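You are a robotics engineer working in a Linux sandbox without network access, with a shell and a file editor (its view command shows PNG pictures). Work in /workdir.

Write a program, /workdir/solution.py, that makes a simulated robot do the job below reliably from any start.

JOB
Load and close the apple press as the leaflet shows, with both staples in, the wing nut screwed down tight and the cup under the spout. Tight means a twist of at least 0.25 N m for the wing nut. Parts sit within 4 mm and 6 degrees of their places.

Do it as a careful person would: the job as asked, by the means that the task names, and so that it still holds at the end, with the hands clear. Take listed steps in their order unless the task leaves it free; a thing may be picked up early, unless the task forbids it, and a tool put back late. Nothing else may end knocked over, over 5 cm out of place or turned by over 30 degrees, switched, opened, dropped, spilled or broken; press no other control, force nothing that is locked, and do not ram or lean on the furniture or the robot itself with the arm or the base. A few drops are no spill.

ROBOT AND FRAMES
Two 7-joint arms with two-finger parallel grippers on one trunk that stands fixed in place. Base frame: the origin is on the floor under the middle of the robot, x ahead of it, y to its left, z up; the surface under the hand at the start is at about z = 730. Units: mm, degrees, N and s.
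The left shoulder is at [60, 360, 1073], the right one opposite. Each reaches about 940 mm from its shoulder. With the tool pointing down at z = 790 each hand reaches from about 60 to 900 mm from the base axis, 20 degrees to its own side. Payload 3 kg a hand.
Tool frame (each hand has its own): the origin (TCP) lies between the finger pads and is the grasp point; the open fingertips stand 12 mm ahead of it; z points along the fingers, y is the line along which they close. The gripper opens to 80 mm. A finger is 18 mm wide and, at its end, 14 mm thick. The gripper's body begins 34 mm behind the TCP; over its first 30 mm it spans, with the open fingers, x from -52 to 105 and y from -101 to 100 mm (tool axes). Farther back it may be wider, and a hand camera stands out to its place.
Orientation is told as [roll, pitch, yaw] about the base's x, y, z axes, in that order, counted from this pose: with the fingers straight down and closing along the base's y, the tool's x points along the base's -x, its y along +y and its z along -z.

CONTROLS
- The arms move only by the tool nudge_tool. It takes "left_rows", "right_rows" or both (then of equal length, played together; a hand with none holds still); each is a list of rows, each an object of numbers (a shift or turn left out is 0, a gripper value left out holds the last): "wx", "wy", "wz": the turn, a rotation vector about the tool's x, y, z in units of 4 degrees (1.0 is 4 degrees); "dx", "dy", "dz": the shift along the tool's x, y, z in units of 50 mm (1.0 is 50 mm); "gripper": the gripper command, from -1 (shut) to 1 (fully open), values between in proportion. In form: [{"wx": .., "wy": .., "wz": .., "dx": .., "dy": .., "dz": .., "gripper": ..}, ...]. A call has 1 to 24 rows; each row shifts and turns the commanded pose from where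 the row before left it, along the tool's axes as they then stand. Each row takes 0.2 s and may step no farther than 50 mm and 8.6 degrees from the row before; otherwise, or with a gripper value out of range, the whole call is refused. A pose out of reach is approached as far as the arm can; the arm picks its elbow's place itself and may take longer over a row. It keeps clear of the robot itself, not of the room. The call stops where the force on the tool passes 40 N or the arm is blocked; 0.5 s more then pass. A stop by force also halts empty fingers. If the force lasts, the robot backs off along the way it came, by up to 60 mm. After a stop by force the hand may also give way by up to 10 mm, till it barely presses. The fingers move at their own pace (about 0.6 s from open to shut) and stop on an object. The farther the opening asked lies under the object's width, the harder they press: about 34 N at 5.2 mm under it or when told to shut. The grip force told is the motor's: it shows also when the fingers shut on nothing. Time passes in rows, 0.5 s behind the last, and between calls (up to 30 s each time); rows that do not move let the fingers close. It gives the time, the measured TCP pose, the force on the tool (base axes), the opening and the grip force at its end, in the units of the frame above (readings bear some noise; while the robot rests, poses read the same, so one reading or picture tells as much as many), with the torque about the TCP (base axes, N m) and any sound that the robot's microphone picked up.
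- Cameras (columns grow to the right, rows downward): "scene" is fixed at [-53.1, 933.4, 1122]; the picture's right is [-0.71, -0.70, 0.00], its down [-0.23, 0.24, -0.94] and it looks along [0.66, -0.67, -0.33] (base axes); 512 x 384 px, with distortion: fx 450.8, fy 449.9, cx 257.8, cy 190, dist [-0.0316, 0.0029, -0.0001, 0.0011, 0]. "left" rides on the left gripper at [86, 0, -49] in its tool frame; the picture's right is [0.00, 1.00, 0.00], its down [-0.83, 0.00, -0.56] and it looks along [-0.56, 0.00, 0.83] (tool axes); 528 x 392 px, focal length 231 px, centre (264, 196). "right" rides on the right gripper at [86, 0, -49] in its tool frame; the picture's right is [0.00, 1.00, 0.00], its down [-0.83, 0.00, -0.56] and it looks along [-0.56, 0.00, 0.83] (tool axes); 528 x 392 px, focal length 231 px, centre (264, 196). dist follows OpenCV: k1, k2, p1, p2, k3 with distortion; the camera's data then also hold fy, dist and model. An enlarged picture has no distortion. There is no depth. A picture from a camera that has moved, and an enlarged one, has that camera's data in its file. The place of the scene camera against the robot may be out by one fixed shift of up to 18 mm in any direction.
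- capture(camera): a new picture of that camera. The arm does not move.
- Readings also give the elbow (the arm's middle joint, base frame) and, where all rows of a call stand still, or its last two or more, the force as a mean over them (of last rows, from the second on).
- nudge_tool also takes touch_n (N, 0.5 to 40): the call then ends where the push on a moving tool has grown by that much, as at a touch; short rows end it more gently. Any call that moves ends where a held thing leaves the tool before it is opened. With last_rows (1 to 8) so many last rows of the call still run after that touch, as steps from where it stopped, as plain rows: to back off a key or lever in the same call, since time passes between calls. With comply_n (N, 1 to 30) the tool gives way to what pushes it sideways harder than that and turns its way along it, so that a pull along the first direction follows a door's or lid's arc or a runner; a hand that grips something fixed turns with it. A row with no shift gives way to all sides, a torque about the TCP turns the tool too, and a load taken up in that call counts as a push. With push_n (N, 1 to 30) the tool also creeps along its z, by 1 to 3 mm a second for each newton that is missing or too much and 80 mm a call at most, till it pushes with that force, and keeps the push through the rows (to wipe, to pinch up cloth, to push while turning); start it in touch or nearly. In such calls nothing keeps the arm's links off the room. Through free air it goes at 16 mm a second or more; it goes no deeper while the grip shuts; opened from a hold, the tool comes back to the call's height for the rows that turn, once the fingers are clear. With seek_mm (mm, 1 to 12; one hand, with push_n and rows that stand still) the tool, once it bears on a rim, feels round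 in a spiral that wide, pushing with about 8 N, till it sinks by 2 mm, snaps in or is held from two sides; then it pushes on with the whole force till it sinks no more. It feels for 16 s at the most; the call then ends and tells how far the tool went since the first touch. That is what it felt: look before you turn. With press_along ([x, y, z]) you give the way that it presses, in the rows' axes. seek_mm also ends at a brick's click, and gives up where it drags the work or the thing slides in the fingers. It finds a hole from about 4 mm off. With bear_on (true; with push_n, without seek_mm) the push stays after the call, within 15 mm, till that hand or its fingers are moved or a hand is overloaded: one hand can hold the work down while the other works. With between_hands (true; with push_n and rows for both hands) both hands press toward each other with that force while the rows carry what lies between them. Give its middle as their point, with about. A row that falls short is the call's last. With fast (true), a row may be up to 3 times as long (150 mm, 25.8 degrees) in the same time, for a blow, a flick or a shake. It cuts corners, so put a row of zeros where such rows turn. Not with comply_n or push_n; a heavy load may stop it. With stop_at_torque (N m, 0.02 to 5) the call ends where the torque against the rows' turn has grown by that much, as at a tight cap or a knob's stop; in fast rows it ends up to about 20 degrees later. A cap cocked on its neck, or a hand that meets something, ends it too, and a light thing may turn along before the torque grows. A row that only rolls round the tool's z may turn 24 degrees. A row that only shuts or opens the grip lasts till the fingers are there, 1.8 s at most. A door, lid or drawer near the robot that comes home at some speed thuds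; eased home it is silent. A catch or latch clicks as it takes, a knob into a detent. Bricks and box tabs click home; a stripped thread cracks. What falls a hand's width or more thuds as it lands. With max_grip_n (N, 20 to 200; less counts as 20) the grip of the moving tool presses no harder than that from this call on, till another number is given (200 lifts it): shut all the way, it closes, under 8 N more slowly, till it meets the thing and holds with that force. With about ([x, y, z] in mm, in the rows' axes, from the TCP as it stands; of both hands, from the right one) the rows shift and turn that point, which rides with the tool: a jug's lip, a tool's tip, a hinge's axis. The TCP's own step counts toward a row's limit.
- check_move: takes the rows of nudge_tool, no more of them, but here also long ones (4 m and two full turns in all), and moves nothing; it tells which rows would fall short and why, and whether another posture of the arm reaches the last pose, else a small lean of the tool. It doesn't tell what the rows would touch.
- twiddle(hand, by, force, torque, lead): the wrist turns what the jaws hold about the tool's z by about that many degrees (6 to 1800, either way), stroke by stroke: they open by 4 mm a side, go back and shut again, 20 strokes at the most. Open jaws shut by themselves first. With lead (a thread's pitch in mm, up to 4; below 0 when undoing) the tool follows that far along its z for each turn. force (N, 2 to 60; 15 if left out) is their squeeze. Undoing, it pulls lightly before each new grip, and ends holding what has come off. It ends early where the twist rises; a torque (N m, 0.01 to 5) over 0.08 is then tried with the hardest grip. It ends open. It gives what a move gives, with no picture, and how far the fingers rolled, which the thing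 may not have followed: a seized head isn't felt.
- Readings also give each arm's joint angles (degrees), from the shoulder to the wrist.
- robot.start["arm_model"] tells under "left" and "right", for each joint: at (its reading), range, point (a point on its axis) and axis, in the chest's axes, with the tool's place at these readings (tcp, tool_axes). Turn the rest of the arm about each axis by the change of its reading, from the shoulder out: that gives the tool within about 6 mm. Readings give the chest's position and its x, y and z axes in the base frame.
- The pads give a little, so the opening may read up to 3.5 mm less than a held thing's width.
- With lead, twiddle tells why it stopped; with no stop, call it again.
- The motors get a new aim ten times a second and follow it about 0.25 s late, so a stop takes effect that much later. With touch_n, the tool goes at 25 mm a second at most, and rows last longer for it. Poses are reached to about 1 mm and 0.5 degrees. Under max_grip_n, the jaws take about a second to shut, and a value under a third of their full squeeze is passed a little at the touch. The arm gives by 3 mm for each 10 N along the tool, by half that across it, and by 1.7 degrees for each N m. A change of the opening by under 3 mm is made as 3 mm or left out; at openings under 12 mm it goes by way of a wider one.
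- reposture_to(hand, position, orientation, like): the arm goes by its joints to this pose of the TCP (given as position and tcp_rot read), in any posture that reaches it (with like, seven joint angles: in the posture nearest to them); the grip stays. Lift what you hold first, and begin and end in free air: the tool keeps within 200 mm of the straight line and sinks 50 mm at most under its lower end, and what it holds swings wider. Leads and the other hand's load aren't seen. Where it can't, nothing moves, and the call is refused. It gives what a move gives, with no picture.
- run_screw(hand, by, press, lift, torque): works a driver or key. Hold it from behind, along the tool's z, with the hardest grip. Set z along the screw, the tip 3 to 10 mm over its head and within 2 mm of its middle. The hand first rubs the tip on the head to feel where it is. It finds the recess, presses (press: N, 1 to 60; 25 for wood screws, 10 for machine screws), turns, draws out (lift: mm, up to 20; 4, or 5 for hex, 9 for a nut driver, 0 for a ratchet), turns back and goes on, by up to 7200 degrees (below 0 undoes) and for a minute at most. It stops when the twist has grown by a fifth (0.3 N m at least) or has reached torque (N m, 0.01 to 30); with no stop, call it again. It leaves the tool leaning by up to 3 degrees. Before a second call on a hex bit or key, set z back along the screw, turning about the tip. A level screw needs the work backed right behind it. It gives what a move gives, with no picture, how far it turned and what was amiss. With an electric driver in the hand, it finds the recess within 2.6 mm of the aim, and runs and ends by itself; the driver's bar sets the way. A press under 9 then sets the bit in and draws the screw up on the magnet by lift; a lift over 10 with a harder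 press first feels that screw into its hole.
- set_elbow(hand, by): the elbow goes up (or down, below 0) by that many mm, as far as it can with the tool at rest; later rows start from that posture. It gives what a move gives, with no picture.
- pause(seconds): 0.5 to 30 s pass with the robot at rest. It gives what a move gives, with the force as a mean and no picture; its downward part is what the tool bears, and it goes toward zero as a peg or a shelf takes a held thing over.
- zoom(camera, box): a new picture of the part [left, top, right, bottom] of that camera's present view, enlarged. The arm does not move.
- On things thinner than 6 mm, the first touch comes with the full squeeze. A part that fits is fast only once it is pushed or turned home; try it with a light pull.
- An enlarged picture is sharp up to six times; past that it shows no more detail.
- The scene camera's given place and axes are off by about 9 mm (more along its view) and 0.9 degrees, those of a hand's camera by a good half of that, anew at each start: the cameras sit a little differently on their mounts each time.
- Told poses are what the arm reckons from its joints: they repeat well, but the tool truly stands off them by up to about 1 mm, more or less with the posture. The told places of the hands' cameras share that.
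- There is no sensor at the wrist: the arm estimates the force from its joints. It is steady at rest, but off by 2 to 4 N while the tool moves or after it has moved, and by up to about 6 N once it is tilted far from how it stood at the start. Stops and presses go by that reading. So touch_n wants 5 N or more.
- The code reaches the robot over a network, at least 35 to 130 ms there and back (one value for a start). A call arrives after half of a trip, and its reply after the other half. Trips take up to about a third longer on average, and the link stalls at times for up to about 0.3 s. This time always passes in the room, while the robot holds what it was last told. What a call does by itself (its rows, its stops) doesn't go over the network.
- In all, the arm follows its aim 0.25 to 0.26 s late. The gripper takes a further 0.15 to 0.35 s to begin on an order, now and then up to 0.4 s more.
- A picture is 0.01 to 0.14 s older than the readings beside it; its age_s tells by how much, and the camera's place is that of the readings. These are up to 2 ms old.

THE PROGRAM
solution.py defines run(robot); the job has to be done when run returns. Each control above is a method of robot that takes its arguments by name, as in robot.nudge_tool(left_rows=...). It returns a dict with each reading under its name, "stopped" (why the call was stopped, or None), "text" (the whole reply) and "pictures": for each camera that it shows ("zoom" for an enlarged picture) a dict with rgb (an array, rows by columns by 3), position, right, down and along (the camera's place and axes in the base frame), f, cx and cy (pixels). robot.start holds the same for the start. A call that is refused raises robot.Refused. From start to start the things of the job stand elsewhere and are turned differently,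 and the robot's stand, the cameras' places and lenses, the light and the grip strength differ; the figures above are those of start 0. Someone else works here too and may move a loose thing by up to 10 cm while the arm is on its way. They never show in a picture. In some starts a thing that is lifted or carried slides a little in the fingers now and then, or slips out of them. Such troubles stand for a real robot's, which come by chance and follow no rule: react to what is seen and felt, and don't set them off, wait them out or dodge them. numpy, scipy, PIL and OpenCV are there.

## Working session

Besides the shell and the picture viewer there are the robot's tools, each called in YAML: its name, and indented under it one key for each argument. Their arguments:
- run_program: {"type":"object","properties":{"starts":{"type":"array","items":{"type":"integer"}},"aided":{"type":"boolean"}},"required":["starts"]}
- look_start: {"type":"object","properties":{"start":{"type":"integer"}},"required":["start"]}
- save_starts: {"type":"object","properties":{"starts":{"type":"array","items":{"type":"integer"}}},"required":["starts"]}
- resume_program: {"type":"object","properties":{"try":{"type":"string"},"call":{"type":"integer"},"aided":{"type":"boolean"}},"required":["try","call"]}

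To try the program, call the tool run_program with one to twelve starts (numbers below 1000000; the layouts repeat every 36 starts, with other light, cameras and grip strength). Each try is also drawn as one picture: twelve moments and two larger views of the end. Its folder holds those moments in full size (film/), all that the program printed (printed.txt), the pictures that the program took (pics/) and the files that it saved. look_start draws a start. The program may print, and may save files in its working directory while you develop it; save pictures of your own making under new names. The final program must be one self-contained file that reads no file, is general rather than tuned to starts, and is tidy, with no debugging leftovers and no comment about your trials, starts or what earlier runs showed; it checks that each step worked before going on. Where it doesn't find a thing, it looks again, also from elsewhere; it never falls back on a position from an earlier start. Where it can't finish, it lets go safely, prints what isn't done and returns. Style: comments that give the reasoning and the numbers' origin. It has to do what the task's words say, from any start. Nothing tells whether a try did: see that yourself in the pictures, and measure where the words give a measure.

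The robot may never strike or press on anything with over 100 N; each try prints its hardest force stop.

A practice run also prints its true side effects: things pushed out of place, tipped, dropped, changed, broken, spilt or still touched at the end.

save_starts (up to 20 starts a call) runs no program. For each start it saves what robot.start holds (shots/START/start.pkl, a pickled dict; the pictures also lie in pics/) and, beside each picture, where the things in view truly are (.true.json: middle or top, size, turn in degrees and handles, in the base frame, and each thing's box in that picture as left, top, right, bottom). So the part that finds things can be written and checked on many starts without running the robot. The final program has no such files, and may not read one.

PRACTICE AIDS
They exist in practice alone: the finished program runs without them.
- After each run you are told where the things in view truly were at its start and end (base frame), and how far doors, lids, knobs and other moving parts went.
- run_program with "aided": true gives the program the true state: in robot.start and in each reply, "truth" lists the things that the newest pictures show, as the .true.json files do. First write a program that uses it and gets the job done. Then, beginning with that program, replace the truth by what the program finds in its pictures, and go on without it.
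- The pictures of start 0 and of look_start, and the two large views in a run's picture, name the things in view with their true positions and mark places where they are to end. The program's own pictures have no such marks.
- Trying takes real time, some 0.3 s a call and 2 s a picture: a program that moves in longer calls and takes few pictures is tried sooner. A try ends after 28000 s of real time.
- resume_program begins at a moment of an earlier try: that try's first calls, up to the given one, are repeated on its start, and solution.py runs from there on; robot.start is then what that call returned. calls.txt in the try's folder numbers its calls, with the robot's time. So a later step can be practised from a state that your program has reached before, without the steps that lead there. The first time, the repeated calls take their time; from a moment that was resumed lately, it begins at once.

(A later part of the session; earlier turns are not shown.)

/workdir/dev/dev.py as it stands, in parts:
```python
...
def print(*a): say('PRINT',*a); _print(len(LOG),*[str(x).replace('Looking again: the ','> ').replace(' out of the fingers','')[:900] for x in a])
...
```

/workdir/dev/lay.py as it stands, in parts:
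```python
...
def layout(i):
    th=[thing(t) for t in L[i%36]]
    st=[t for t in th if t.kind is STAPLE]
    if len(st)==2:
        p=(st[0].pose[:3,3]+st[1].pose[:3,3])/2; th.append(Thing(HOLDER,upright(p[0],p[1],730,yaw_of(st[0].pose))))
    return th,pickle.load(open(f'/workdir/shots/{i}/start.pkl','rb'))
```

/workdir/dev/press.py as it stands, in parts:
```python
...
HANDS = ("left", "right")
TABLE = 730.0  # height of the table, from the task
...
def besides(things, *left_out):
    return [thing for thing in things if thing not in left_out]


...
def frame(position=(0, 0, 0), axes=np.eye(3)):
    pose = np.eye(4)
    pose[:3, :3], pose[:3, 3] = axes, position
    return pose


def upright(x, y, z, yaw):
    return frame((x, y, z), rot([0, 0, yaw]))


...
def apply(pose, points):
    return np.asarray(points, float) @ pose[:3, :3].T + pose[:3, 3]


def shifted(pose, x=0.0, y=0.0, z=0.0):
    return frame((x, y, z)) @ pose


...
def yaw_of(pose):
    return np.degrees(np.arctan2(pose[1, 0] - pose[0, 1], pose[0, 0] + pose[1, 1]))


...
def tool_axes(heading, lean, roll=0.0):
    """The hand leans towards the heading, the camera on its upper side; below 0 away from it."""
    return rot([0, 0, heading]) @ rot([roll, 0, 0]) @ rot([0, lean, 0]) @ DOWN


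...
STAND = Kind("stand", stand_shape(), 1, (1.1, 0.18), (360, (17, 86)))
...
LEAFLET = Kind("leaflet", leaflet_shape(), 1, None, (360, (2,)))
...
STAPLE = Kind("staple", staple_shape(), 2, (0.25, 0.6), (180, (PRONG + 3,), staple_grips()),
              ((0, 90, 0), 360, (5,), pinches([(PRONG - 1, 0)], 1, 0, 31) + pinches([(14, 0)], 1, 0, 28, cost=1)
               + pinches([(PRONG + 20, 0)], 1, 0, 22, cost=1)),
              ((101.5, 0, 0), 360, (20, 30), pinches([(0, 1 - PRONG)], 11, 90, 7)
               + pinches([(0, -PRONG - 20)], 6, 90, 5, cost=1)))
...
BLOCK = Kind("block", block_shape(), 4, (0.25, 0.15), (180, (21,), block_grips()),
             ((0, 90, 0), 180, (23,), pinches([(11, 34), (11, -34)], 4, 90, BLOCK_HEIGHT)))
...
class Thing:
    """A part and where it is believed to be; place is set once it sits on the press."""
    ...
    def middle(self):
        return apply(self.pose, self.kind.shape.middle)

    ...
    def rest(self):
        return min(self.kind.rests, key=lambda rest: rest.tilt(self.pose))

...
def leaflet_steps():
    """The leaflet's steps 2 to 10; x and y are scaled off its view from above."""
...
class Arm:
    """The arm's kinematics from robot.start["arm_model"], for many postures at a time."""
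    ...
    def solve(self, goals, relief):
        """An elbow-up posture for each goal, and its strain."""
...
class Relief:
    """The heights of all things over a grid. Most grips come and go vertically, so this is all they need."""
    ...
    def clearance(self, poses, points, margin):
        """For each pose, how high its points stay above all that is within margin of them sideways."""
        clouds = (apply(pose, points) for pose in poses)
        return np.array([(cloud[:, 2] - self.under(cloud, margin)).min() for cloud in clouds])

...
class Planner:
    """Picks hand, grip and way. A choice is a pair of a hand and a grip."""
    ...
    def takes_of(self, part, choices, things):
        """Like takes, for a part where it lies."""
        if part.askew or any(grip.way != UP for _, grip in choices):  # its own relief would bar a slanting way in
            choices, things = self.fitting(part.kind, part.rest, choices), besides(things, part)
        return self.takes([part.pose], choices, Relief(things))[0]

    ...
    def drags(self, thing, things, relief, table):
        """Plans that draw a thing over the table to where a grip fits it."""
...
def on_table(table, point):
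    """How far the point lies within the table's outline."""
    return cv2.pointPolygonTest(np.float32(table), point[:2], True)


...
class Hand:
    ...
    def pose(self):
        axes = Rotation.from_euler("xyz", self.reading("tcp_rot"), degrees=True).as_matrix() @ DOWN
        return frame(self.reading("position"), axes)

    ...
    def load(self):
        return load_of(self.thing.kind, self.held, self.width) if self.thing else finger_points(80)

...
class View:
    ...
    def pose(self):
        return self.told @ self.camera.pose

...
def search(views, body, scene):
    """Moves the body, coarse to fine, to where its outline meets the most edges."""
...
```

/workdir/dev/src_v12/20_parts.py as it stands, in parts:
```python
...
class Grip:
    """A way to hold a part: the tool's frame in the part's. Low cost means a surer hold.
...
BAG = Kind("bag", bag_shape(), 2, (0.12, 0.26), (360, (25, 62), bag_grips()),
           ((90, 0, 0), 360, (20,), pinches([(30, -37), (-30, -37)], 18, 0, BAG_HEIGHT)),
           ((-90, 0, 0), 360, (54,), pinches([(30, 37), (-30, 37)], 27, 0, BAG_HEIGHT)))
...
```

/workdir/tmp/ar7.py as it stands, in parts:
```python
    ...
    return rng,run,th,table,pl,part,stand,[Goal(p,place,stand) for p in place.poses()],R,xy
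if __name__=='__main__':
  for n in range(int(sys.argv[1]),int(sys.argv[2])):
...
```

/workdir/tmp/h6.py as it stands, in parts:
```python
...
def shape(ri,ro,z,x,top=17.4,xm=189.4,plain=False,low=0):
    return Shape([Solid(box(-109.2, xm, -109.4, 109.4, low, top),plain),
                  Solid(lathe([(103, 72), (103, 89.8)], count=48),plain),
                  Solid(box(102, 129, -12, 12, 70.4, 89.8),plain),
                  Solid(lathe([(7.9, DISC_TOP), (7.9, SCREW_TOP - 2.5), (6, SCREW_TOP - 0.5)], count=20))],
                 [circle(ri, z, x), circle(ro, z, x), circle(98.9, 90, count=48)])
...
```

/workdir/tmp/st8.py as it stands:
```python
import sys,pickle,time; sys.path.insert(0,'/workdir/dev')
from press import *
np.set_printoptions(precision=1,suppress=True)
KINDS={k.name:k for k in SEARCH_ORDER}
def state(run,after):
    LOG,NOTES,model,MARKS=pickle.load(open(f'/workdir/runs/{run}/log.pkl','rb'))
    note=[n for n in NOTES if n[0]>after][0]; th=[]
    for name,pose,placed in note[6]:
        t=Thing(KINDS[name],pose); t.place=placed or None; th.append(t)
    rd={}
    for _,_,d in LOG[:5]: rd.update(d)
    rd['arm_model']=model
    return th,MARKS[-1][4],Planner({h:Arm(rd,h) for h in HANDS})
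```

View /workdir/runs/060_start357/film.png

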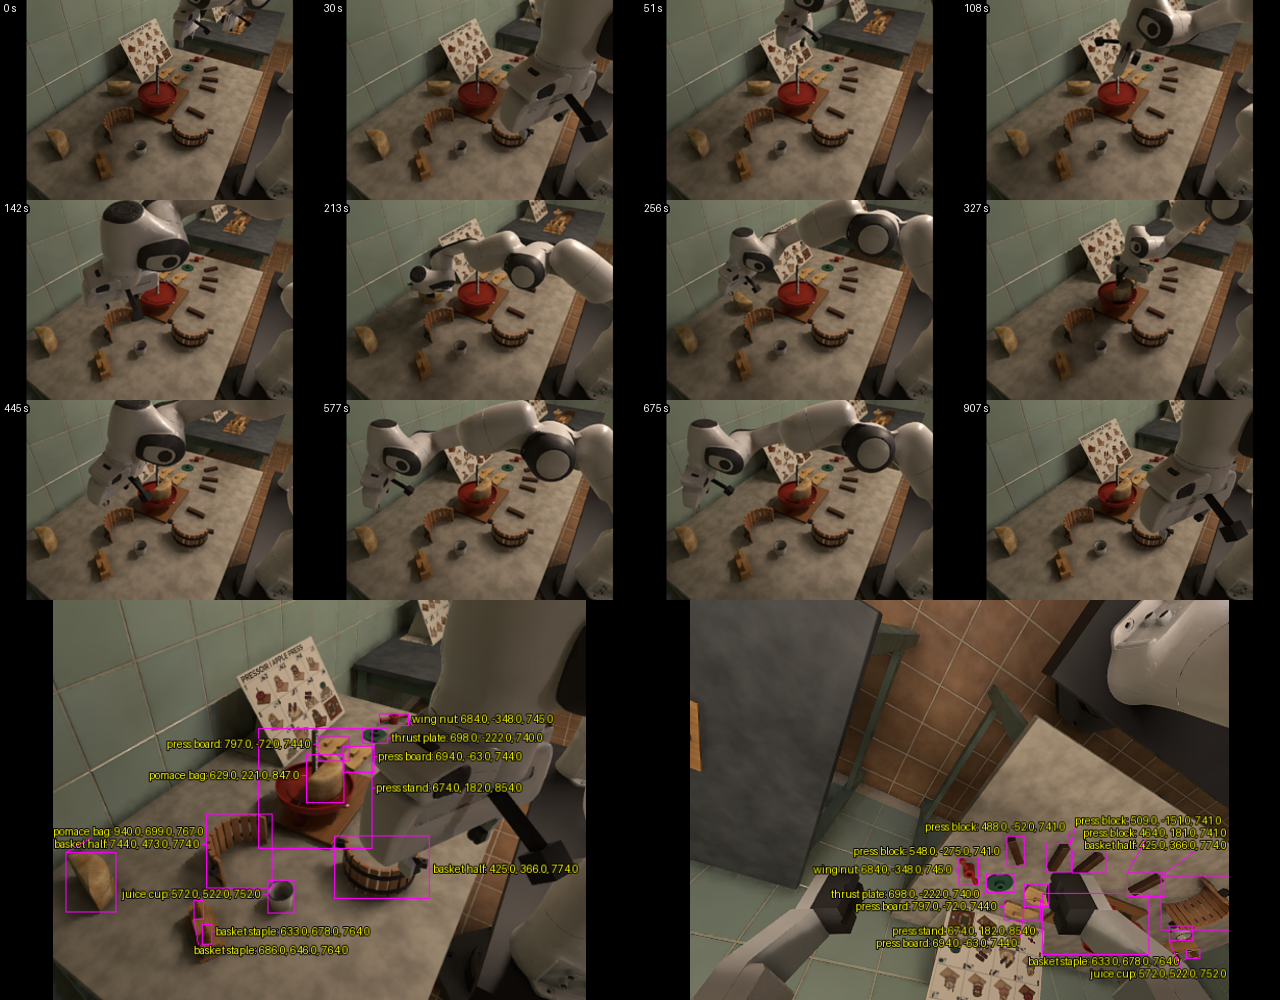

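```bash
cd /workdir/tmp && python3 e2.py <<'E'
348 S669 252 3 H628 293 3 G632 205 -177 B633 213 -177 T726 254 -177 U630 280 93 L671 252 3 H632 206 -177 G627 294 3 B628 287 3 T535 244 -177 L590 247 -177 U631 220 94 P631 250 C775 257 N630 250
349 S606 206 -89 H561 247 90 G561 246 90 B642 247 -90 U636 247 0 L604 287 90 H648 247 -90 G649 247 -90 B567 248 90 T606 152 -91 U575 247 180 L606 207 91 P605 247 C607 100 N605 246
350 S589 287 -88 H631 328 -88 G543 325 92 B625 328 -87 T585 422 -88 L585 366 -87 L588 286 -87 H544 325 92 G631 328 -88 B551 325 93 T591 232 -88 U558 326 -177 U619 328 2 P589 326 C594 181 N587 327
351 S588 229 94 H547 188 93 G547 186 94 B628 191 -87 T596 95 -86 U621 191 -176 L589 229 93 H634 193 -87 G635 192 -86 B553 188 94 T585 284 -87 U561 187 -176 L593 149 94 P591 188 C581 334 N591 189
352 S596 243 -93 H641 280 -93 G555 286 87 B635 281 -93 T593 188 -93 L601 323 -93 L596 243 87 H555 286 86 B561 286 87 T604 377 -93 U628 280 -3 U568 285 177 P598 283 C590 138 N598 283
353 S635 85 -90 H590 126 90 B599 124 89 T634 220 -90 U606 125 -180 L634 166 -90 H678 126 -90 B673 125 -90 T634 31 -89 U666 125 -180 L636 85 90 C635 -21 N635 125
354 S459 180 7 H414 218 8 G414 218 7 B416 211 8 T326 162 8 L461 179 -173 H426 131 -173 G425 131 -172 B425 137 -172 T515 186 -172 L380 169 -172 U424 145 -82 P420 175 C564 193 N420 174
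355 S605 204 2 H563 246 2 G567 158 -178 B566 166 -177 T659 206 2 U566 175 -88 U564 233 -87 H566 159 -178 G563 246 2 B563 241 3 T470 198 3 L525 202 -178 L606 205 2 P565 203 C710 208 N565 203
356 S584 148 3 H541 188 3 G540 189 3 B546 107 -177 T637 150 -178 U544 115 -87 L582 147 3 H545 101 -177 G546 102 -177 B541 182 3 T448 140 -177 U541 175 93 L504 143 3 P543 145 C690 153 N544 146
358 S622 201 -93 H667 239 -93 G581 243 87 B660 239 -93 T630 336 -93 U654 239 177 U594 242 177 H581 243 87 B586 243 87 T620 147 -92 L621 200 87 L625 281 87 P624 241 C617 94 N624 241
359 S617 146 -89 H572 186 91 G573 185 91 B654 186 -89 T614 280 -89 L616 146 -89 L614 225 -89 H660 187 -89 G659 187 -89 B579 185 91 T618 92 -90 U646 186 1 U585 186 -179 P616 187 C618 39 N616 186
E
sed -n 60,229p ../dev/src/10_geometry.py | head -5; sed -n 1,128p ../dev/src/30_planning.py; sed -n 85,104p ../dev/src/20_parts.py; cat ../dev/lay.py
```

```text
348 n15 worst 2.5 | bag 0,0.6 1,1.5 |hal 1,-0.9 1,0.0 |sta 2,-1.0 1,-1.0 |boa 1,-0.6 2,-0.6 |blo 2,-0.1 1,-0.9 3,0.0 0,0.0 |pla 2,-0.0 |nut 1,0.0 |cup 0,-0.6
349 n14 worst 2.7 | bag -0,0.2 -1,0.8 |hal -0,-1.3 -2,0.3 |sta -1,-0.9,-2° MISSING |boa -0,-1.0 -3,0.6 |blo -1,0.0 -1,-0.6 -0,0.7 -2,-0.3 |pla -1,-0.3 |nut -0,-0.3 |cup 0,-0.9
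350 n15 worst 1.7 | bag 0,-0.1 0,1.1 |hal 0,-0.6 0,-0.4 |sta 0,0.1 -0,0.7 |boa 0,-0.3 1,-1.0 |blo 1,-1.0 1,-1.2 0,1.4 -0,0.4 |pla 1,1.4 |nut -0,-0.6 |cup 0,1.3
351 n15 worst 2.0 | bag -0,0.4 -0,0.8 |hal 2,-0.2 1,-0.6 |sta 0,-0.8 1,1.4 |boa 2,0.1 -1,-0.4 |blo -0,-1.0 -0,0.6 -0,-0.1 -0,-0.3 |pla -1,-0.1 |nut -0,-0.2 |cup -1,-0.3
352 n14 worst 1.4 | bag MISSING -1,-0.3 |hal 1,-1.0 -1,-0.8 |sta 0,-0.1 1,1.0 |boa 0,-0.7 -1,-0.5 |blo -0,-0.0 -0,0.8 1,0.0 -0,-0.2 |pla -0,-0.1 |nut -0,-0.1 |cup -1,-0.5
353 n12 worst 2.0 | bag MISSING MISSING |hal -1,-1.0 -1,1.0 |sta -1,-1.0 0,-1.0 |boa 0,0.3 1,-1.7 |blo 0,1.0 -1,-1.0 0,1.0 -0,1.0 |pla MISSING |nut 0,0.0 |cup 0,-0.0
354 n14 worst 2.2 | bag -0,-0.3 0,1.0 |hal -0,-0.8 1,0.6 |sta 1,-0.9 1,-1.7 |boa 1,-1.7 1,0.8 |blo 2,-1.2 0,-1.3 MISSING 1,-0.5 |pla 1,-0.2 |nut 1,-1.2 |cup -0,0.1
355 n15 worst 2.4 | bag -1,-0.1 0,1.1 |hal -1,-0.6 -1,-0.4 |sta -1,0.1 -0,-1.3 |boa -1,0.7 -0,-1.1 |blo 1,1.0 -0,0.8 0,0.4 0,2.4 |pla -0,0.4 |nut -0,0.4 |cup -1,0.3
356 n15 worst 2.2 | bag -2,-0.3 -0,0.4 |hal -1,-1.8 -1,0.9 |sta -2,-0.8 -1,-0.9 |boa -1,-1.5 -0,1.3 |blo -2,-0.9 -0,-0.8 -2,-0.8 -2,-0.9 |pla -1,-0.9 |nut -0,0.1 |cup 0,-0.6
358 n14 worst 1.7 | bag MISSING 0,-0.4 |hal -0,-1.1 0,-0.9 |sta -1,0.8 -0,0.9 |boa 0,-1.7 -0,0.4 |blo 1,-0.9 -0,-1.2 0,-0.0 1,-0.1 |pla -0,-0.1 |nut -0,-0.1 |cup 1,0.6
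359 n15 worst 1.9 | bag -0,-0.8 0,-0.2 |hal -0,-0.3 -1,0.3 |sta -1,0.1 1,-0.7 |boa 1,-0.0 0,-0.4 |blo -0,-1.0 1,-1.6 1,-0.3 -1,-1.3 |pla -1,-0.3 |nut -0,-0.3 |cup 1,-0.9
def besides(things, *left_out):
    return [thing for thing in things if thing not in left_out]


# ---------------------------------------------------------------- frames and solids

# ---------------------------------------------------------------- reach and room

WRIST = 207.0  # behind the TCP, from the arm's model
# Balls of 62 mm radius cover wrist and forearm with some 10 mm to spare:
# so far towards the elbow, and so far to the side of its shell.
BULK, BALLS = 62.0, np.array([(0, 0), (0, 70), (75, 70), (150, 40), (220, 0), (300, 0)])
IMPOSSIBLE = 50.0  # the cost of a frame that the arm cannot reach


class Arm:
    """The arm's kinematics from robot.start["arm_model"], for many postures at a time."""

    def __init__(self, start, hand):
        model = start["arm_model"][hand]
        chest = frame(start["chest position"], np.array(start["chest axes"]).T)
        self.at = np.array(model["at"], float)
        self.low, self.high = np.array(model["range"], float).T
        self.low[3] = 36  # the elbow's bend at which the arm is fully stretched
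        self.points = apply(chest, model["point"])
        self.axes = np.array(model["axis"]) @ chest[:3, :3].T
        self.axes /= norm(self.axes, axis=1)[:, None]
        self.tool = chest @ frame(model["tcp"], Rotation.from_matrix(np.array(model["tool_axes"]).T).as_matrix())
        self.shoulder = self.points[0]
        mirror = np.sign(self.axes[4] @ (self.points[5] - self.points[3]))  # the two arms are mirror images
        self.balls = mirror * BALLS * [-1, 1]
        self.columns = np.array([apply(chest, start["arm_model"][side]["point"][0])[:2] for side in HANDS])
        self.easy = np.array([0, 10, 0, 110, 0, 70, (self.low[6] + self.high[6]) / 2])  # elbow up, tool down

    def forward(self, joints):
        """The tool's frame, and a point and the direction of each joint's axis."""
        turn, shift = np.tile(np.eye(3), (len(joints), 1, 1)), np.zeros((len(joints), 3))
        points, axes = [], []
        for point, axis, angle in zip(self.points, self.axes, np.radians(joints - self.at).T):
            points.append(turn @ point + shift)
            axes.append(turn @ axis)
            cross = np.cross(np.eye(3), axis)
            turn = turn @ (np.eye(3) + np.sin(angle)[:, None, None] * cross
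                           + (1 - np.cos(angle))[:, None, None] * (cross @ cross))
            shift = points[-1] - turn @ point
        tool = np.tile(np.eye(4), (len(joints), 1, 1))
        tool[:, :3, :3], tool[:, :3, 3] = turn @ self.tool[:3, :3], turn @ self.tool[:3, 3] + shift
        return tool, np.stack(points, 1), np.stack(axes, 1)

    def clear(self, tools):
        """Whether hand and wrist keep off the columns, 180 mm thick, that the two arms stand on."""
        probes = np.array([[0, 100, -70], [0, -100, -70], [110, 0, -50], [0, 0, -WRIST], [0, 0, -WRIST - 70]])
        points = np.einsum("nij,kj->nki", tools[:, :2, :3], probes) + tools[:, None, :2, 3]
        return (norm(points[:, :, None] - self.columns, axis=3).min(2) > [135, 135, 135, 195, 185]).all(1)

    def approach(self, joints, goals, rounds, relax=0.0):
        """Damped least squares towards the goals; relax eases the posture meanwhile.

        Gives the joints and what is left of the way in mm (a degree counts as 5 mm).
        """
        for left in range(rounds, -1, -1):
            tool, points, axes = self.forward(joints)
            turn = Rotation.from_matrix(goals[:, :3, :3] @ tool[:, :3, :3].transpose(0, 2, 1)).as_rotvec()
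            error = np.hstack([(goals[:, :3, 3] - tool[:, :3, 3]) / 300, turn])
            if left == 0:
                return joints, np.where(self.clear(goals), 300 * norm(error, axis=1), np.inf)
            jacobian = np.concatenate([np.cross(axes, tool[:, None, :3, 3] - points) / 300, axes], 2)
            stuck = np.minimum(joints - self.low, self.high - joints) < 0.5
            pull = np.zeros_like(joints)
            if left > 3:  # the last rounds are left to the goal alone
                near = np.clip(25 - (joints - self.low), 0, 25) - np.clip(25 - (self.high - joints), 0, 25)
                pull = relax * np.radians((self.easy - joints) * [0.1, 0.3, 1, 0, 0.15, 0.1, 0] + near)
            weighted = jacobian * np.where(stuck, 0.1, 1)[..., None]
            wanted = error - np.einsum("nji,nj->ni", jacobian, pull)
            gram = jacobian.transpose(0, 2, 1) @ weighted + 3e-4 * np.eye(6)
            step = np.degrees(pull + (weighted @ np.linalg.solve(gram, wanted[..., None]))[..., 0])
            step *= np.minimum(1, 20 / (np.abs(step).max(1, keepdims=True) + 1e-9))
            joints = np.clip(joints + step, self.low, self.high)

    def strain(self, joints, miss, relief):
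        """0 for an easy posture, more near the joints' ends or with the forearm near a thing, else infinite."""
        # The robot's control picks the elbow's place itself, so a joint is wanted some 25 degrees from its ends.
        room = np.minimum(joints - self.low, self.high - joints)
        tight = (np.clip(1 - room / [25, 25, 25, 22, 25, 25, 25], 0, 1) ** 2).max(1)
        elbow_out = np.abs(np.sin(np.radians(joints[:, 1])) * np.sin(np.radians(joints[:, 2])))
        _, points, axes = self.forward(joints)
        gap = relief.distance(points[:, 5, None] + self.balls @ axes[:, 4:6]).min(1) - BULK
        near = 3 * np.clip(1 - gap / 45, 0, 1) ** 2 + np.clip(10 - gap, 0, 14)
        cost = 3 * tight + 1.5 * elbow_out + (joints[:, 4] / 120) ** 2 + near
        return np.where((miss < 1.5) & (room.min(1) > 1.5) & (gap > -4), cost, np.inf)

    def solve(self, goals, relief):
        """An elbow-up posture for each goal, and its strain."""
        goals = np.asarray(goals)
        wrist = goals[:, :3, 3] - WRIST * goals[:, :3, 2] - self.shoulder
        bearing = np.degrees(np.arctan2(wrist[:, 1], wrist[:, 0]))
        heading = np.degrees(np.arctan2(-goals[:, 0, 1], goals[:, 1, 1]))
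        seed = np.tile(self.easy, (len(goals), 1))
        seed[:, 0] = bearing * np.sign(self.axes[0, 2])
        seed[:, 6] += wrap((heading - bearing) * np.sign(self.axes[6, 2]) - self.easy[6])
        joints, miss = self.approach(np.clip(seed, self.low + 5, self.high - 5), goals, 30, relax=0.3)
        return joints, self.strain(joints, miss, relief)

    def follow(self, joints, paths, relief):
        """The last postures and all strains along paths of frames, moving as little as the robot's control does."""
        joints, strains = np.broadcast_to(joints, (len(paths), 7)), []
        for goals in np.asarray(paths).transpose(1, 0, 2, 3):
            joints, miss = self.approach(joints, goals, 3)
            strains.append(self.strain(joints, miss, relief))
        return joints, np.stack(strains, 1)

    def best_way(self, joints, start, path, relief, load):
        """The easiest way from start to a path that the arm then follows: its cost, its frames, the last posture."""
        ways, costs = zip(*ways_over(relief, start, path[0], load))
        postures, strains = self.follow(joints, [way + path for way in ways], relief)
        beyond = np.isinf(strains)
        strains[beyond] = 0
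        costs = costs + IMPOSSIBLE * beyond.sum(1) + strains[:, -len(path):].max(1) + 0.3 * strains.max(1)
        best = costs.argmin()
        return costs[best], ways[best], postures[best]

    def roll_room(self, joints):
        """How far the tool can still roll forwards about its z, till the last joint is 30 degrees from its end."""
        forwards = self.axes[6] @ self.tool[:3, 2] > 0
        return (self.high[6] - joints[6] if forwards else joints[6] - self.low[6]) - 30

    def gate(self, pose):
        """A frame turned like this one, within easy reach and 110 mm above the screw."""
        wrist = (pose[:3, 3] - WRIST * pose[:3, 2] - self.shoulder)[:2]
        pull = wrist * (np.clip(norm(wrist), 330, 520) / norm(wrist) - 1)  # the elbow is half bent there
        return shifted(at_height(pose, TABLE + SCREW_TOP + 110), *pull)

    def ahead(self, pose):
SCOOP = 40.0  # the roll at which the gripper's body is 6 mm above the table when an open finger is on it

# Tool frame; from the task's figures and from pictures taken by the other hand.
# A finger's y counts from its pad.
FINGER = Shape([Solid(box(-8.6, 8.6, 0, 9.5, -6, 9.6)), Solid(box(-8.6, 8.6, 9.6, 14.5, -6, 9.6)),
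                Solid(np.vstack([box(-8.6, 8.6, 8.4, 15.9, -6, -6), box(-11, 11, 17.5, 25, -23.4, -23.4)])),
                Solid(box(-11, 11, 12.5, 25, -40, -23.4), plain=True)])
HOUSING = Shape([Solid(np.vstack([box(-19, 19, -102, 101, -35, -35), box(-25, 25, -104, 101, -112, -112)])),
                 Solid(box(-52, -28, -17, 17, -77, -40)),
                 Solid(box(74, 108, -14, 14, -70, -33)),
                 Solid(np.vstack([box(74, 80, -5, 5, -68, -56), box(22, 28, -5, 5, -108, -96)])),
                 Solid(lathe([(46, -105), (46, -260)], count=12)),
                 Solid(box(-40, 40, -90, -40, -152, -108))])
FINGER_POINTS = np.vstack([FINGER.surface(4), Solid(box(-9, 9, 0, 14, 9, 12)).surface(4)])  # it touches 12 mm ahead
HOUSING_POINTS = HOUSING.surface(9)


def finger_points(opening):
    one = FINGER_POINTS + [0, opening / 2, 0]
    return np.vstack([one, one * [1, -1, 1]])
import sys,pickle; sys.path.insert(0,'/workdir/dev')
from press import *
KN={'press stand':(STAND,(40,0)),'basket half':(BASKET,(0,44)),'pomace bag':(BAG,(0,43.5)),'press board':(BOARD,(0,37.7)),'basket staple':(STAPLE,(0,0)),'press block':(BLOCK,(0,0)),'thrust plate':(PLATE,(0,0)),'juice cup':(CUP,(0,0)),'wing nut':(NUT,(0,0)),'staple holder':(HOLDER,(0,0)),'leaflet':(LEAFLET,(0,0))}
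def thing(t):
    k,c=KN[t['name']]
    return Thing(k,upright(t['centre'][0],t['centre'][1],t['foot_top_z'][0],t['yaw'])@frame((-c[0],-c[1],0)))
L=pickle.load(open('/workdir/tmp/layouts.pkl','rb'))
def layout(i):
    th=[thing(t) for t in L[i%36]]
    st=[t for t in th if t.kind is STAPLE]
    if len(st)==2:
        p=(st[0].pose[:3,3]+st[1].pose[:3,3])/2; th.append(Thing(HOLDER,upright(p[0],p[1],730,yaw_of(st[0].pose))))
    return th,pickle.load(open(f'/workdir/shots/{i}/start.pkl','rb'))
```

```bash
cd /workdir/tmp && export OMP_NUM_THREADS=1 OPENBLAS_NUM_THREADS=1; cat > lf.py <<'E'
from st8 import *
import glob,re
out={}
for d in sorted(glob.glob('/workdir/runs/0[2-5]*_start*/log.pkl'),reverse=True):
    s=int(re.search(r'start(\d+)',d)[1]); i=s%36
    if i in out: continue
    try:
        LOG,NOTES,model,MARKS=pickle.load(open(d,'rb'))
        if model is None: continue
        n=[n for n in NOTES if len(n[6])>=17][0]
        lf=[p for a,p,c in n[6] if a=='leaflet']
        if lf: out[i]=(lf[0],MARKS[0][4]); print(i,s,lf[0][:2,3],round(yaw_of(lf[0])),np.round(MARKS[0][4]).min(0),np.round(MARKS[0][4]).max(0))
    except Exception as e: pass
print(sorted(set(range(36))-set(out))); pickle.dump(out,open('leaflets.pkl','wb'))
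E
python3 lf.py | sort -n
```

```text
0 324 [ 896.7 -121.1] -88 [ 174. -513.] [1035.  810.]
[]
1 181 [912.4  -0.7] -90 [ 180. -360.] [1023.  954.]
2 146 [913.3 -99.4] -90 [ 180. -459.] [1029.  858.]
3 183 [ 912.3 -127.6] -90 [ 180. -459.] [1035.  858.]
4 328 [ 902.2 -186.1] -89 [ 180. -561.] [1029.  762.]
5 185 [907.1  84.1] -89 [ 180. -360.] [1047.  954.]
6 150 [913.9 -99.3] -90 [ 180. -456.] [1032.  858.]
7 331 [ 912.3 -149.9] -90 [ 180. -507.] [1023.  804.]
8 188 [ 896.  -114.6] -88 [ 177. -456.] [1032.  858.]
9 333 [913.9 -50.7] -90 [ 177. -408.] [1032.  906.]
10 190 [964.1 -50. ] -90 [ 231. -411.] [1047.  909.]
11 191 [ 902.6 -181.1] -87 [ 180. -558.] [1032.  759.]
12 300 [ 910.3 -100.8] -90 [ 174. -459.] [1047.  855.]
13 301 [964.4 -49.5] -89 [ 228. -408.] [1047.  903.]
14 302 [907.1 -69. ] -91 [ 180. -456.] [1026.  858.]
15 303 [ 949.5 -186.7] -88 [ 231. -558.] [1047.  759.]
16 304 [963.7 -51. ] -90 [ 228. -408.] [1047.  903.]
17 305 [ 897.2 -153.7] -90 [ 177. -510.] [1032.  810.]
18 306 [897.9 -62.1] -91 [ 180. -411.] [1029.  906.]
19 307 [904.7 -70.2] -88 [ 183. -459.] [1029.  861.]
20 308 [ 912.4 -201. ] -90 [ 177. -558.] [1047.  762.]
21 309 [912.7 -51.2] -90 [ 180. -408.] [1026.  909.]
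22 310 [ 912.2 -215.7] -89 [ 180. -558.] [1047.  759.]
23 311 [ 912.7 -100.5] -90 [ 177. -456.] [1029.  858.]
24 312 [964.  -50.2] -90 [ 231. -411.] [1047.  906.]
25 313 [ 909.8 -113.4] -90 [ 177. -459.] [1026.  858.]
26 314 [908.2  -1.1] -90 [ 180. -360.] [1026.  957.]
27 315 [899.7 -34.7] -92 [ 180. -408.] [1029.  909.]
28 316 [964.  -76.4] -90 [ 231. -408.] [1047.  909.]
29 317 [ 960.  -182.7] -90 [ 228. -558.] [1047.  762.]
30 318 [895.4 -96.1] -91 [ 180. -459.] [1032.  858.]
31 319 [902.1 -98.5] -91 [ 180. -411.] [1029.  906.]
32 320 [ 912.1 -148.9] -90 [ 177. -510.] [1023.  810.]
33 321 [ 951.7 -103.4] -88 [ 228. -456.] [1047.  855.]
34 322 [892.2 -86.5] -90 [ 180. -459.] [1029.  861.]
35 107 [ 904.9 -117.9] -92 [ 174. -507.] [1032.  810.]
```

```bash
cd /workdir/tmp && export OMP_NUM_THREADS=1 OPENBLAS_NUM_THREADS=1; cat > mv.py <<'E'
# parts moved by up to 100 mm: is there a grip or a drag?
import sys,time,pickle; sys.path.insert(0,'/workdir/dev')
from lay import *
np.set_printoptions(precision=0,suppress=True)
LF=pickle.load(open('/workdir/tmp/leaflets.pkl','rb'))
def world(i):
    th,start=layout(i); th.append(Thing(LEAFLET,LF[i][0])); return th,Planner({h:Arm(start,h) for h in HANDS}),LF[i][1]
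def cases(i):
    th,pl,table=world(i); stand=[t for t in th if t.kind is STAND][0]
    for step in leaflet_steps():
        kind=step[0].kind; own=[t for t in th if t.kind is kind and not t.place]
        if kind is not STAPLE and not (kind is BLOCK and len(own)==2):
            for part in own:
                p0=part.pose; rel=Relief(besides(th,part))
                for far,ang in [(100,a) for a in range(0,360,45)]+[(60,a+22) for a in range(0,360,45)]:
                    part.pose=shifted(p0,far*np.cos(np.radians(ang)),far*np.sin(np.radians(ang)))
                    if rel.clearance([part.pose],kind.points,8)[0]>-1 and min(on_table(table,c) for c in apply(part.pose,kind.shape.corners))>5:
                        yield (i,th.index(part),far,ang),th,pl,table,part,rel,step,stand
                part.pose=p0
        for pc,part in zip(step,own): part.place=pc; part.pose=stand.pose@pc.pose
if __name__=='__main__':
  for i in map(int,sys.argv[1:]):
    n=Counter(); t0=time.time()
    for key,th,pl,table,part,rel,step,stand in cases(i):
        n[part.kind.name[:3]]+=1
        ch=part.rest.choices; ex=[c for c in ch if c[1].exact]
        if pl.takes_of(part,ex,th) or pl.takes_of(part,[c for c in ch if not c[1].exact],th): continue
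        d=pl.drags(part,th,rel,table); m=part.middle()
        print(*key,part.kind.name.replace(' ','_'),m[:2],round(yaw_of(part.pose)),'sh',round(min(norm(m[:2]-a.shoulder[:2]) for a in pl.arms.values())),'screw',round(norm(m[:2]-stand.pose[:2,3])),'DRAG' if d else 'NONE',flush=True)
    print('total',i,dict(n),round(time.time()-t0),flush=True)
E
(python3 mv.py $(seq 0 17) > ma.txt 2>&1 &); timeout 570 python3 mv.py $(seq 18 35) > mb.txt 2>&1; cat ma.txt mb.txt
```

```text
0 7 100 0 basket_half [957. 221.] -102 sh 908 screw 367 NONE
total 0 {'bag': 29, 'bas': 26, 'boa': 5, 'blo': 49, 'thr': 13, 'win': 15, 'cup': 16} 32
1 8 100 0 bag [948. 700.] -62 sh 951 screw 512 NONE
1 8 100 45 bag [918. 771.] -62 sh 952 screw 558 NONE
1 8 100 90 bag [848. 800.] -62 sh 902 screw 557 NONE
1 8 60 22 bag [903. 722.] -62 sh 918 screw 509 NONE
1 8 60 67 bag [871. 755.] -62 sh 902 screw 524 NONE
total 1 {'bag': 28, 'bas': 26, 'boa': 5, 'blo': 54, 'thr': 14, 'win': 11, 'cup': 16} 207
total 2 {'bag': 25, 'bas': 27, 'boa': 6, 'blo': 42, 'thr': 12, 'win': 11, 'cup': 15} 21
total 3 {'bag': 32, 'bas': 29, 'boa': 12, 'blo': 48, 'thr': 16, 'win': 11, 'cup': 10} 25
total 4 {'bag': 29, 'bas': 23, 'boa': 1, 'blo': 49, 'thr': 15, 'win': 13, 'cup': 16} 25
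5 8 100 0 bag [926. 705.] -97 sh 932 screw 535 NONE
5 8 100 45 bag [896. 776.] -97 sh 934 screw 570 NONE
5 15 100 0 wing_nut [ 904. -211.] -74 sh 857 screw 639 DRAG
total 5 {'bag': 30, 'bas': 27, 'boa': 5, 'blo': 48, 'thr': 15, 'win': 12, 'cup': 9} 114
6 9 100 315 board [876. 180.] 11 sh 836 screw 404 DRAG
total 6 {'bag': 19, 'bas': 28, 'boa': 21, 'blo': 44, 'thr': 15, 'win': 13, 'cup': 16} 27
total 7 {'bag': 26, 'bas': 22, 'boa': 2, 'blo': 45, 'thr': 12, 'win': 11, 'cup': 15} 22
total 8 {'bag': 24, 'bas': 20, 'boa': 4, 'blo': 39, 'thr': 13, 'win': 12, 'cup': 16} 21
total 9 {'bag': 30, 'bas': 25, 'boa': 7, 'blo': 42, 'thr': 13, 'win': 8, 'cup': 16} 25
10 8 100 0 bag [955. 655.] -47 sh 942 screw 584 NONE
total 18 {'bag': 26, 'bas': 24, 'boa': 5, 'blo': 41, 'thr': 16, 'win': 11, 'cup': 16} 22
19 8 100 45 bag [900. 728.] -44 sh 916 screw 545 NONE
19 7 100 0 basket_half [964. 292.] -95 sh 907 screw 336 NONE
19 7 100 45 basket_half [935. 363.] -95 sh 875 screw 324 DRAG
total 19 {'bag': 23, 'bas': 23, 'boa': 17, 'blo': 39, 'thr': 12, 'win': 12, 'cup': 15} 81
total 20 {'bag': 28, 'bas': 28, 'boa': 15, 'blo': 45, 'thr': 15, 'win': 11, 'cup': 11} 23
total 21 {'bag': 27, 'bas': 30, 'boa': 9, 'blo': 43, 'thr': 10, 'win': 16, 'cup': 15} 23
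22 8 60 67 bag [954. 545.] 134 sh 913 screw 558 DRAG
22 7 100 0 basket_half [936. 122.] -104 sh 908 screw 351 NONE
total 22 {'bag': 24, 'bas': 27, 'boa': 10, 'blo': 40, 'thr': 11, 'win': 11, 'cup': 15} 51
total 23 {'bag': 21, 'bas': 31, 'boa': 12, 'blo': 55, 'thr': 12, 'win': 11, 'cup': 12} 22
24 2 60 22 bag [985. 391.] 102 sh 926 screw 383 NONE
24 2 60 67 bag [953. 423.] 102 sh 895 screw 367 DRAG
24 2 60 292 bag [952. 312.] 102 sh 893 screw 329 DRAG
24 2 60 337 bag [984. 345.] 102 sh 925 screw 368 NONE
total 24 {'bag': 19, 'bas': 25, 'boa': 7, 'blo': 44, 'thr': 16, 'win': 14, 'cup': 16} 144
total 25 {'bag': 29, 'bas': 21, 'boa': 2, 'blo': 42, 'thr': 11, 'win': 16, 'cup': 14} 17
total 26 {'bag': 28, 'bas': 22, 'boa': 10, 'blo': 46, 'thr': 16, 'win': 14, 'cup': 16} 21
total 27 {'bag': 15, 'bas': 24, 'boa': 1, 'blo': 34, 'thr': 11, 'win': 16, 'cup': 16} 22
total 28 {'bag': 25, 'bas': 22, 'boa': 5, 'blo': 45, 'thr': 10, 'win': 13, 'cup': 16} 26
29 2 100 0 bag [969. 120.] 97 sh 941 screw 334 NONE
29 2 100 45 bag [940. 191.] 97 sh 896 screw 312 DRAG
29 2 60 22 bag [925. 143.] 97 sh 892 screw 290 DRAG
total 29 {'bag': 23, 'bas': 23, 'boa': 11, 'blo': 34, 'thr': 13, 'win': 10, 'cup': 15} 117
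```

```bash
cd /workdir/tmp && export OMP_NUM_THREADS=1 OPENBLAS_NUM_THREADS=1; cat > rc.py <<'E'
from mv import *
th,pl,table=world(33); arm=pl.arms['left']; rel=Relief([])
print('range',arm.low,arm.high)
for z in (15,40,60,85):
    row=[]
    for lean in (-45,-30,0,15,25,35,45,55,65,75,85):
        Rs=np.arange(700,1000,4.); b=20
        tools=[frame((60+R*np.cos(np.radians(b)),360+R*np.sin(np.radians(b)),TABLE+z),tool_axes(b if lean>=0 else b+180,lean)) for R in Rs]
        j,s=arm.solve(tools,rel); ok=np.isfinite(s)
        row.append(f'{lean}:{Rs[ok].max() if ok.any() else 0:.0f}')
    print(z,*row)
E
python3 rc.py; python3 - <<'E'
import sys; sys.path.insert(0,'/workdir/dev')
from press import *
print(tool_axes(0,45)[:,2], tool_axes(0,-45)[:,2])
E
cat ma.txt | tail -n +24
```

```text
range [-164.  -99. -164.   36. -164.  -33. -209.] [164.  99. 164. 174. 164. 179. 119.]
15 -45:0 -30:0 0:792 15:736 25:700 35:0 45:0 55:0 65:0 75:0 85:0
40 -45:0 -30:0 0:796 15:740 25:704 35:0 45:0 55:0 65:0 75:0 85:0
60 -45:0 -30:0 0:796 15:744 25:704 35:0 45:0 55:0 65:0 75:0 85:0
85 -45:0 -30:0 0:800 15:744 25:704 35:0 45:0 55:0 65:0 75:0 85:0
[-0.70710678  0.         -0.70710678] [ 0.70710678  0.         -0.70710678]
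```

```bash
cd /workdir/tmp && export OMP_NUM_THREADS=1 OPENBLAS_NUM_THREADS=1; sed -i 's/b if lean>=0 else b+180/b+180 if lean>0 else b/; s/(-45,-30,0/(-55,-45,-30,0/' rc.py; python3 rc.py; sleep 200; cat ma.txt | tail -n +24; sed -n '/30 /,$p' mb.txt | tail -5
```

```text
range [-164.  -99. -164.   36. -164.  -33. -209.] [164.  99. 164. 174. 164. 179. 119.]
15 -55:876 -45:880 -30:868 0:792 15:836 25:860 35:872 45:880 55:876 65:0 75:0 85:0
40 -55:888 -45:888 -30:872 0:796 15:840 25:864 35:880 45:888 55:888 65:0 75:0 85:0
60 -55:892 -45:896 -30:880 0:796 15:844 25:868 35:884 45:896 55:892 65:884 75:0 85:0
85 -55:904 -45:900 -30:884 0:800 15:848 25:872 35:892 45:900 55:904 65:892 75:0 85:0
total 11 {'bag': 21, 'bas': 26, 'boa': 5, 'blo': 42, 'thr': 11, 'win': 14, 'cup': 14} 23
total 12 {'bag': 29, 'bas': 26, 'boa': 13, 'blo': 40, 'thr': 13, 'win': 9, 'cup': 14} 21
13 8 100 0 bag [958. 569.] 107 sh 922 screw 516 NONE
13 8 100 45 bag [929. 640.] 107 sh 913 screw 537 NONE
total 13 {'bag': 26, 'bas': 28, 'boa': 6, 'blo': 49, 'thr': 11, 'win': 11, 'cup': 13} 120
total 14 {'bag': 30, 'bas': 16, 'boa': 6, 'blo': 56, 'thr': 12, 'win': 12, 'cup': 12} 22
```

```bash
cd /workdir/tmp && export OMP_NUM_THREADS=1 OPENBLAS_NUM_THREADS=1; (python3 mv.py $(seq 30 35) > mc.txt 2>&1 &); grep -n "def bag_shape" -A14 ../dev/src/20_parts.py; grep -n "def basket_shape" -A14 ../dev/src/20_parts.py; cat > tg.py <<'E'
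from mv import *
th,pl,table=world(33)
bag=max((t for t in th if t.kind is BAG),key=lambda t:t.middle()[1]); bag.pose=upright(940,699,730,166)@frame((0,-43.5,0))
arm=pl.arms['left']
for x in (44,50,54,58,62):
    gs=[]
    for s,heading,lean in itertools.product((1,-1),(0,180),(-45,45,52)):
        X=s*x; back,wedge=np.sqrt(72**2-X**2),np.degrees(np.arcsin(X/72))/2
        for roll,skew in itertools.product((0,12,-12,22,-22),(0,15,-15,30,-30)):
            g=Grip(X,(15+back)/2,54,heading,lean,back-14,0,roll,skew-wedge,exact=False); g.rest=BAG.upright; g.info=(X,heading,lean,roll,skew); gs.append(g)
    t=pl.takes_of(bag,[('left',g) for g in gs],th)
    print(x,len(t),[(c[1].info,round(v[1],1)) for c,v in sorted(t.items(),key=lambda kv:kv[1][1])[:6]], min(round(norm((bag.pose@g.tool)[:2,3]-arm.shoulder[:2])) for g in gs))
E
python3 tg.py; tail -n +29 ma.txt
```

```text
23:def bag_shape():
24-    # Radius, flat side and height of its sections; they are 2 % narrower than a circle's segment.
25-    profile = [(66.2, 18.2, 0), (71.4, 14.4, 6), (72.1, 14.8, 20), (71.9, 15.1, 66), (70.1, 16.1, 71), (66.1, 18.1, 74),
26-               (60, 21, BAG_HEIGHT + 0.5)]
27-    return Shape([Solid(np.vstack([segment(*ring) for ring in profile]) * [0.979, 1, 1])])
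28-
29-
30-def basket_shape():
31-    # Eleven staves, and at each end a lug with a hole for a staple's prong.
32-    staves = [Solid(apply(upright(0, 0, 0, 90 + k * STAVE_PITCH), box(75.3, 83, -8.6, 8.6, 0, BASKET_HEIGHT - 0.2)))
33-              for k in range(-5, 6)]
34-    lugs = [Solid(box(83, 103.8, 4.1, 19.7, 58, LUG_TOP) * [side, 1, 1]) for side in (1, -1)]
35-    return Shape(staves + lugs, [circle(3.5, LUG_TOP + 0.2, side * HOLE_X, HOLE_Y, 16) for side in (1, -1)])
36-
37-
30:def basket_shape():
31-    # Eleven staves, and at each end a lug with a hole for a staple's prong.
32-    staves = [Solid(apply(upright(0, 0, 0, 90 + k * STAVE_PITCH), box(75.3, 83, -8.6, 8.6, 0, BASKET_HEIGHT - 0.2)))
33-              for k in range(-5, 6)]
34-    lugs = [Solid(box(83, 103.8, 4.1, 19.7, 58, LUG_TOP) * [side, 1, 1]) for side in (1, -1)]
35-    return Shape(staves + lugs, [circle(3.5, LUG_TOP + 0.2, side * HOLE_X, HOLE_Y, 16) for side in (1, -1)])
36-
37-
38-def staple_shape():
39-    # Two pointed prongs, their bridge, and a tab to hold it by.
40-    prongs = [Solid(lathe([(1.1, 0), (2.4, 5), (2.4, PRONG + 1)], y=side * 11.6, count=12)) for side in (1, -1)]
41-    return Shape(prongs + [Solid(box(-3.5, 3.5, -15.6, 15.6, PRONG + 0.9, PRONG + 6)),
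42-                           Solid(box(-1.9, 1.9, -10.7, 10.7, PRONG + 6, PRONG + 30))])
43-
44-
44 0 [] 912
50 0 [] 909
54 0 [] 907
58 0 [] 905
62 0 [] 904
total 14 {'bag': 30, 'bas': 16, 'boa': 6, 'blo': 56, 'thr': 12, 'win': 12, 'cup': 12} 22
15 2 100 0 bag [979. 299.] -108 sh 921 screw 394 NONE
total 15 {'bag': 31, 'bas': 16, 'boa': 7, 'blo': 53, 'thr': 10, 'win': 11, 'cup': 16} 62
16 15 60 22 wing_nut [ 851. -214.] 99 sh 804 screw 568 DRAG
16 14 100 0 cup [960. 508.] -104 sh 912 screw 597 NONE
16 14 100 45 cup [931. 579.] -104 sh 898 screw 615 DRAG
total 16 {'bag': 30, 'bas': 25, 'boa': 10, 'blo': 31, 'thr': 14, 'win': 14, 'cup': 16} 77
17 8 100 45 bag [940. 611.] 123 sh 915 screw 678 NONE
```

```bash
cd /workdir/tmp && export OMP_NUM_THREADS=1 OPENBLAS_NUM_THREADS=1; sleep 240; cat ma.txt mb.txt mc.txt | grep -v total | grep NONE | cut -c1-70; grep -c total ma.txt mb.txt mc.txt; pgrep -fa mv.py
```

```text
0 7 100 0 basket_half [957. 221.] -102 sh 908 screw 367 NONE
1 8 100 0 bag [948. 700.] -62 sh 951 screw 512 NONE
1 8 100 45 bag [918. 771.] -62 sh 952 screw 558 NONE
1 8 100 90 bag [848. 800.] -62 sh 902 screw 557 NONE
1 8 60 22 bag [903. 722.] -62 sh 918 screw 509 NONE
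1 8 60 67 bag [871. 755.] -62 sh 902 screw 524 NONE
5 8 100 0 bag [926. 705.] -97 sh 932 screw 535 NONE
5 8 100 45 bag [896. 776.] -97 sh 934 screw 570 NONE
10 8 100 0 bag [955. 655.] -47 sh 942 screw 584 NONE
10 8 100 45 bag [926. 726.] -47 sh 940 screw 615 NONE
13 8 100 0 bag [958. 569.] 107 sh 922 screw 516 NONE
13 8 100 45 bag [929. 640.] 107 sh 913 screw 537 NONE
15 2 100 0 bag [979. 299.] -108 sh 921 screw 394 NONE
16 14 100 0 cup [960. 508.] -104 sh 912 screw 597 NONE
17 8 100 45 bag [940. 611.] 123 sh 915 screw 678 NONE
19 8 100 45 bag [900. 728.] -44 sh 916 screw 545 NONE
19 7 100 0 basket_half [964. 292.] -95 sh 907 screw 336 NONE
22 7 100 0 basket_half [936. 122.] -104 sh 908 screw 351 NONE
24 2 60 22 bag [985. 391.] 102 sh 926 screw 383 NONE
24 2 60 337 bag [984. 345.] 102 sh 925 screw 368 NONE
29 2 100 0 bag [969. 120.] 97 sh 941 screw 334 NONE
33 8 100 45 bag [953. 753.] 167 sh 976 screw 600 NONE
33 8 60 22 bag [938. 705.] 167 sh 943 screw 551 NONE
34 2 100 0 bag [979. 312.] -79 sh 920 screw 362 NONE
34 8 100 0 bag [977. 545.] -121 sh 935 screw 466 NONE
ma.txt:18
mb.txt:12
mc.txt:4
```

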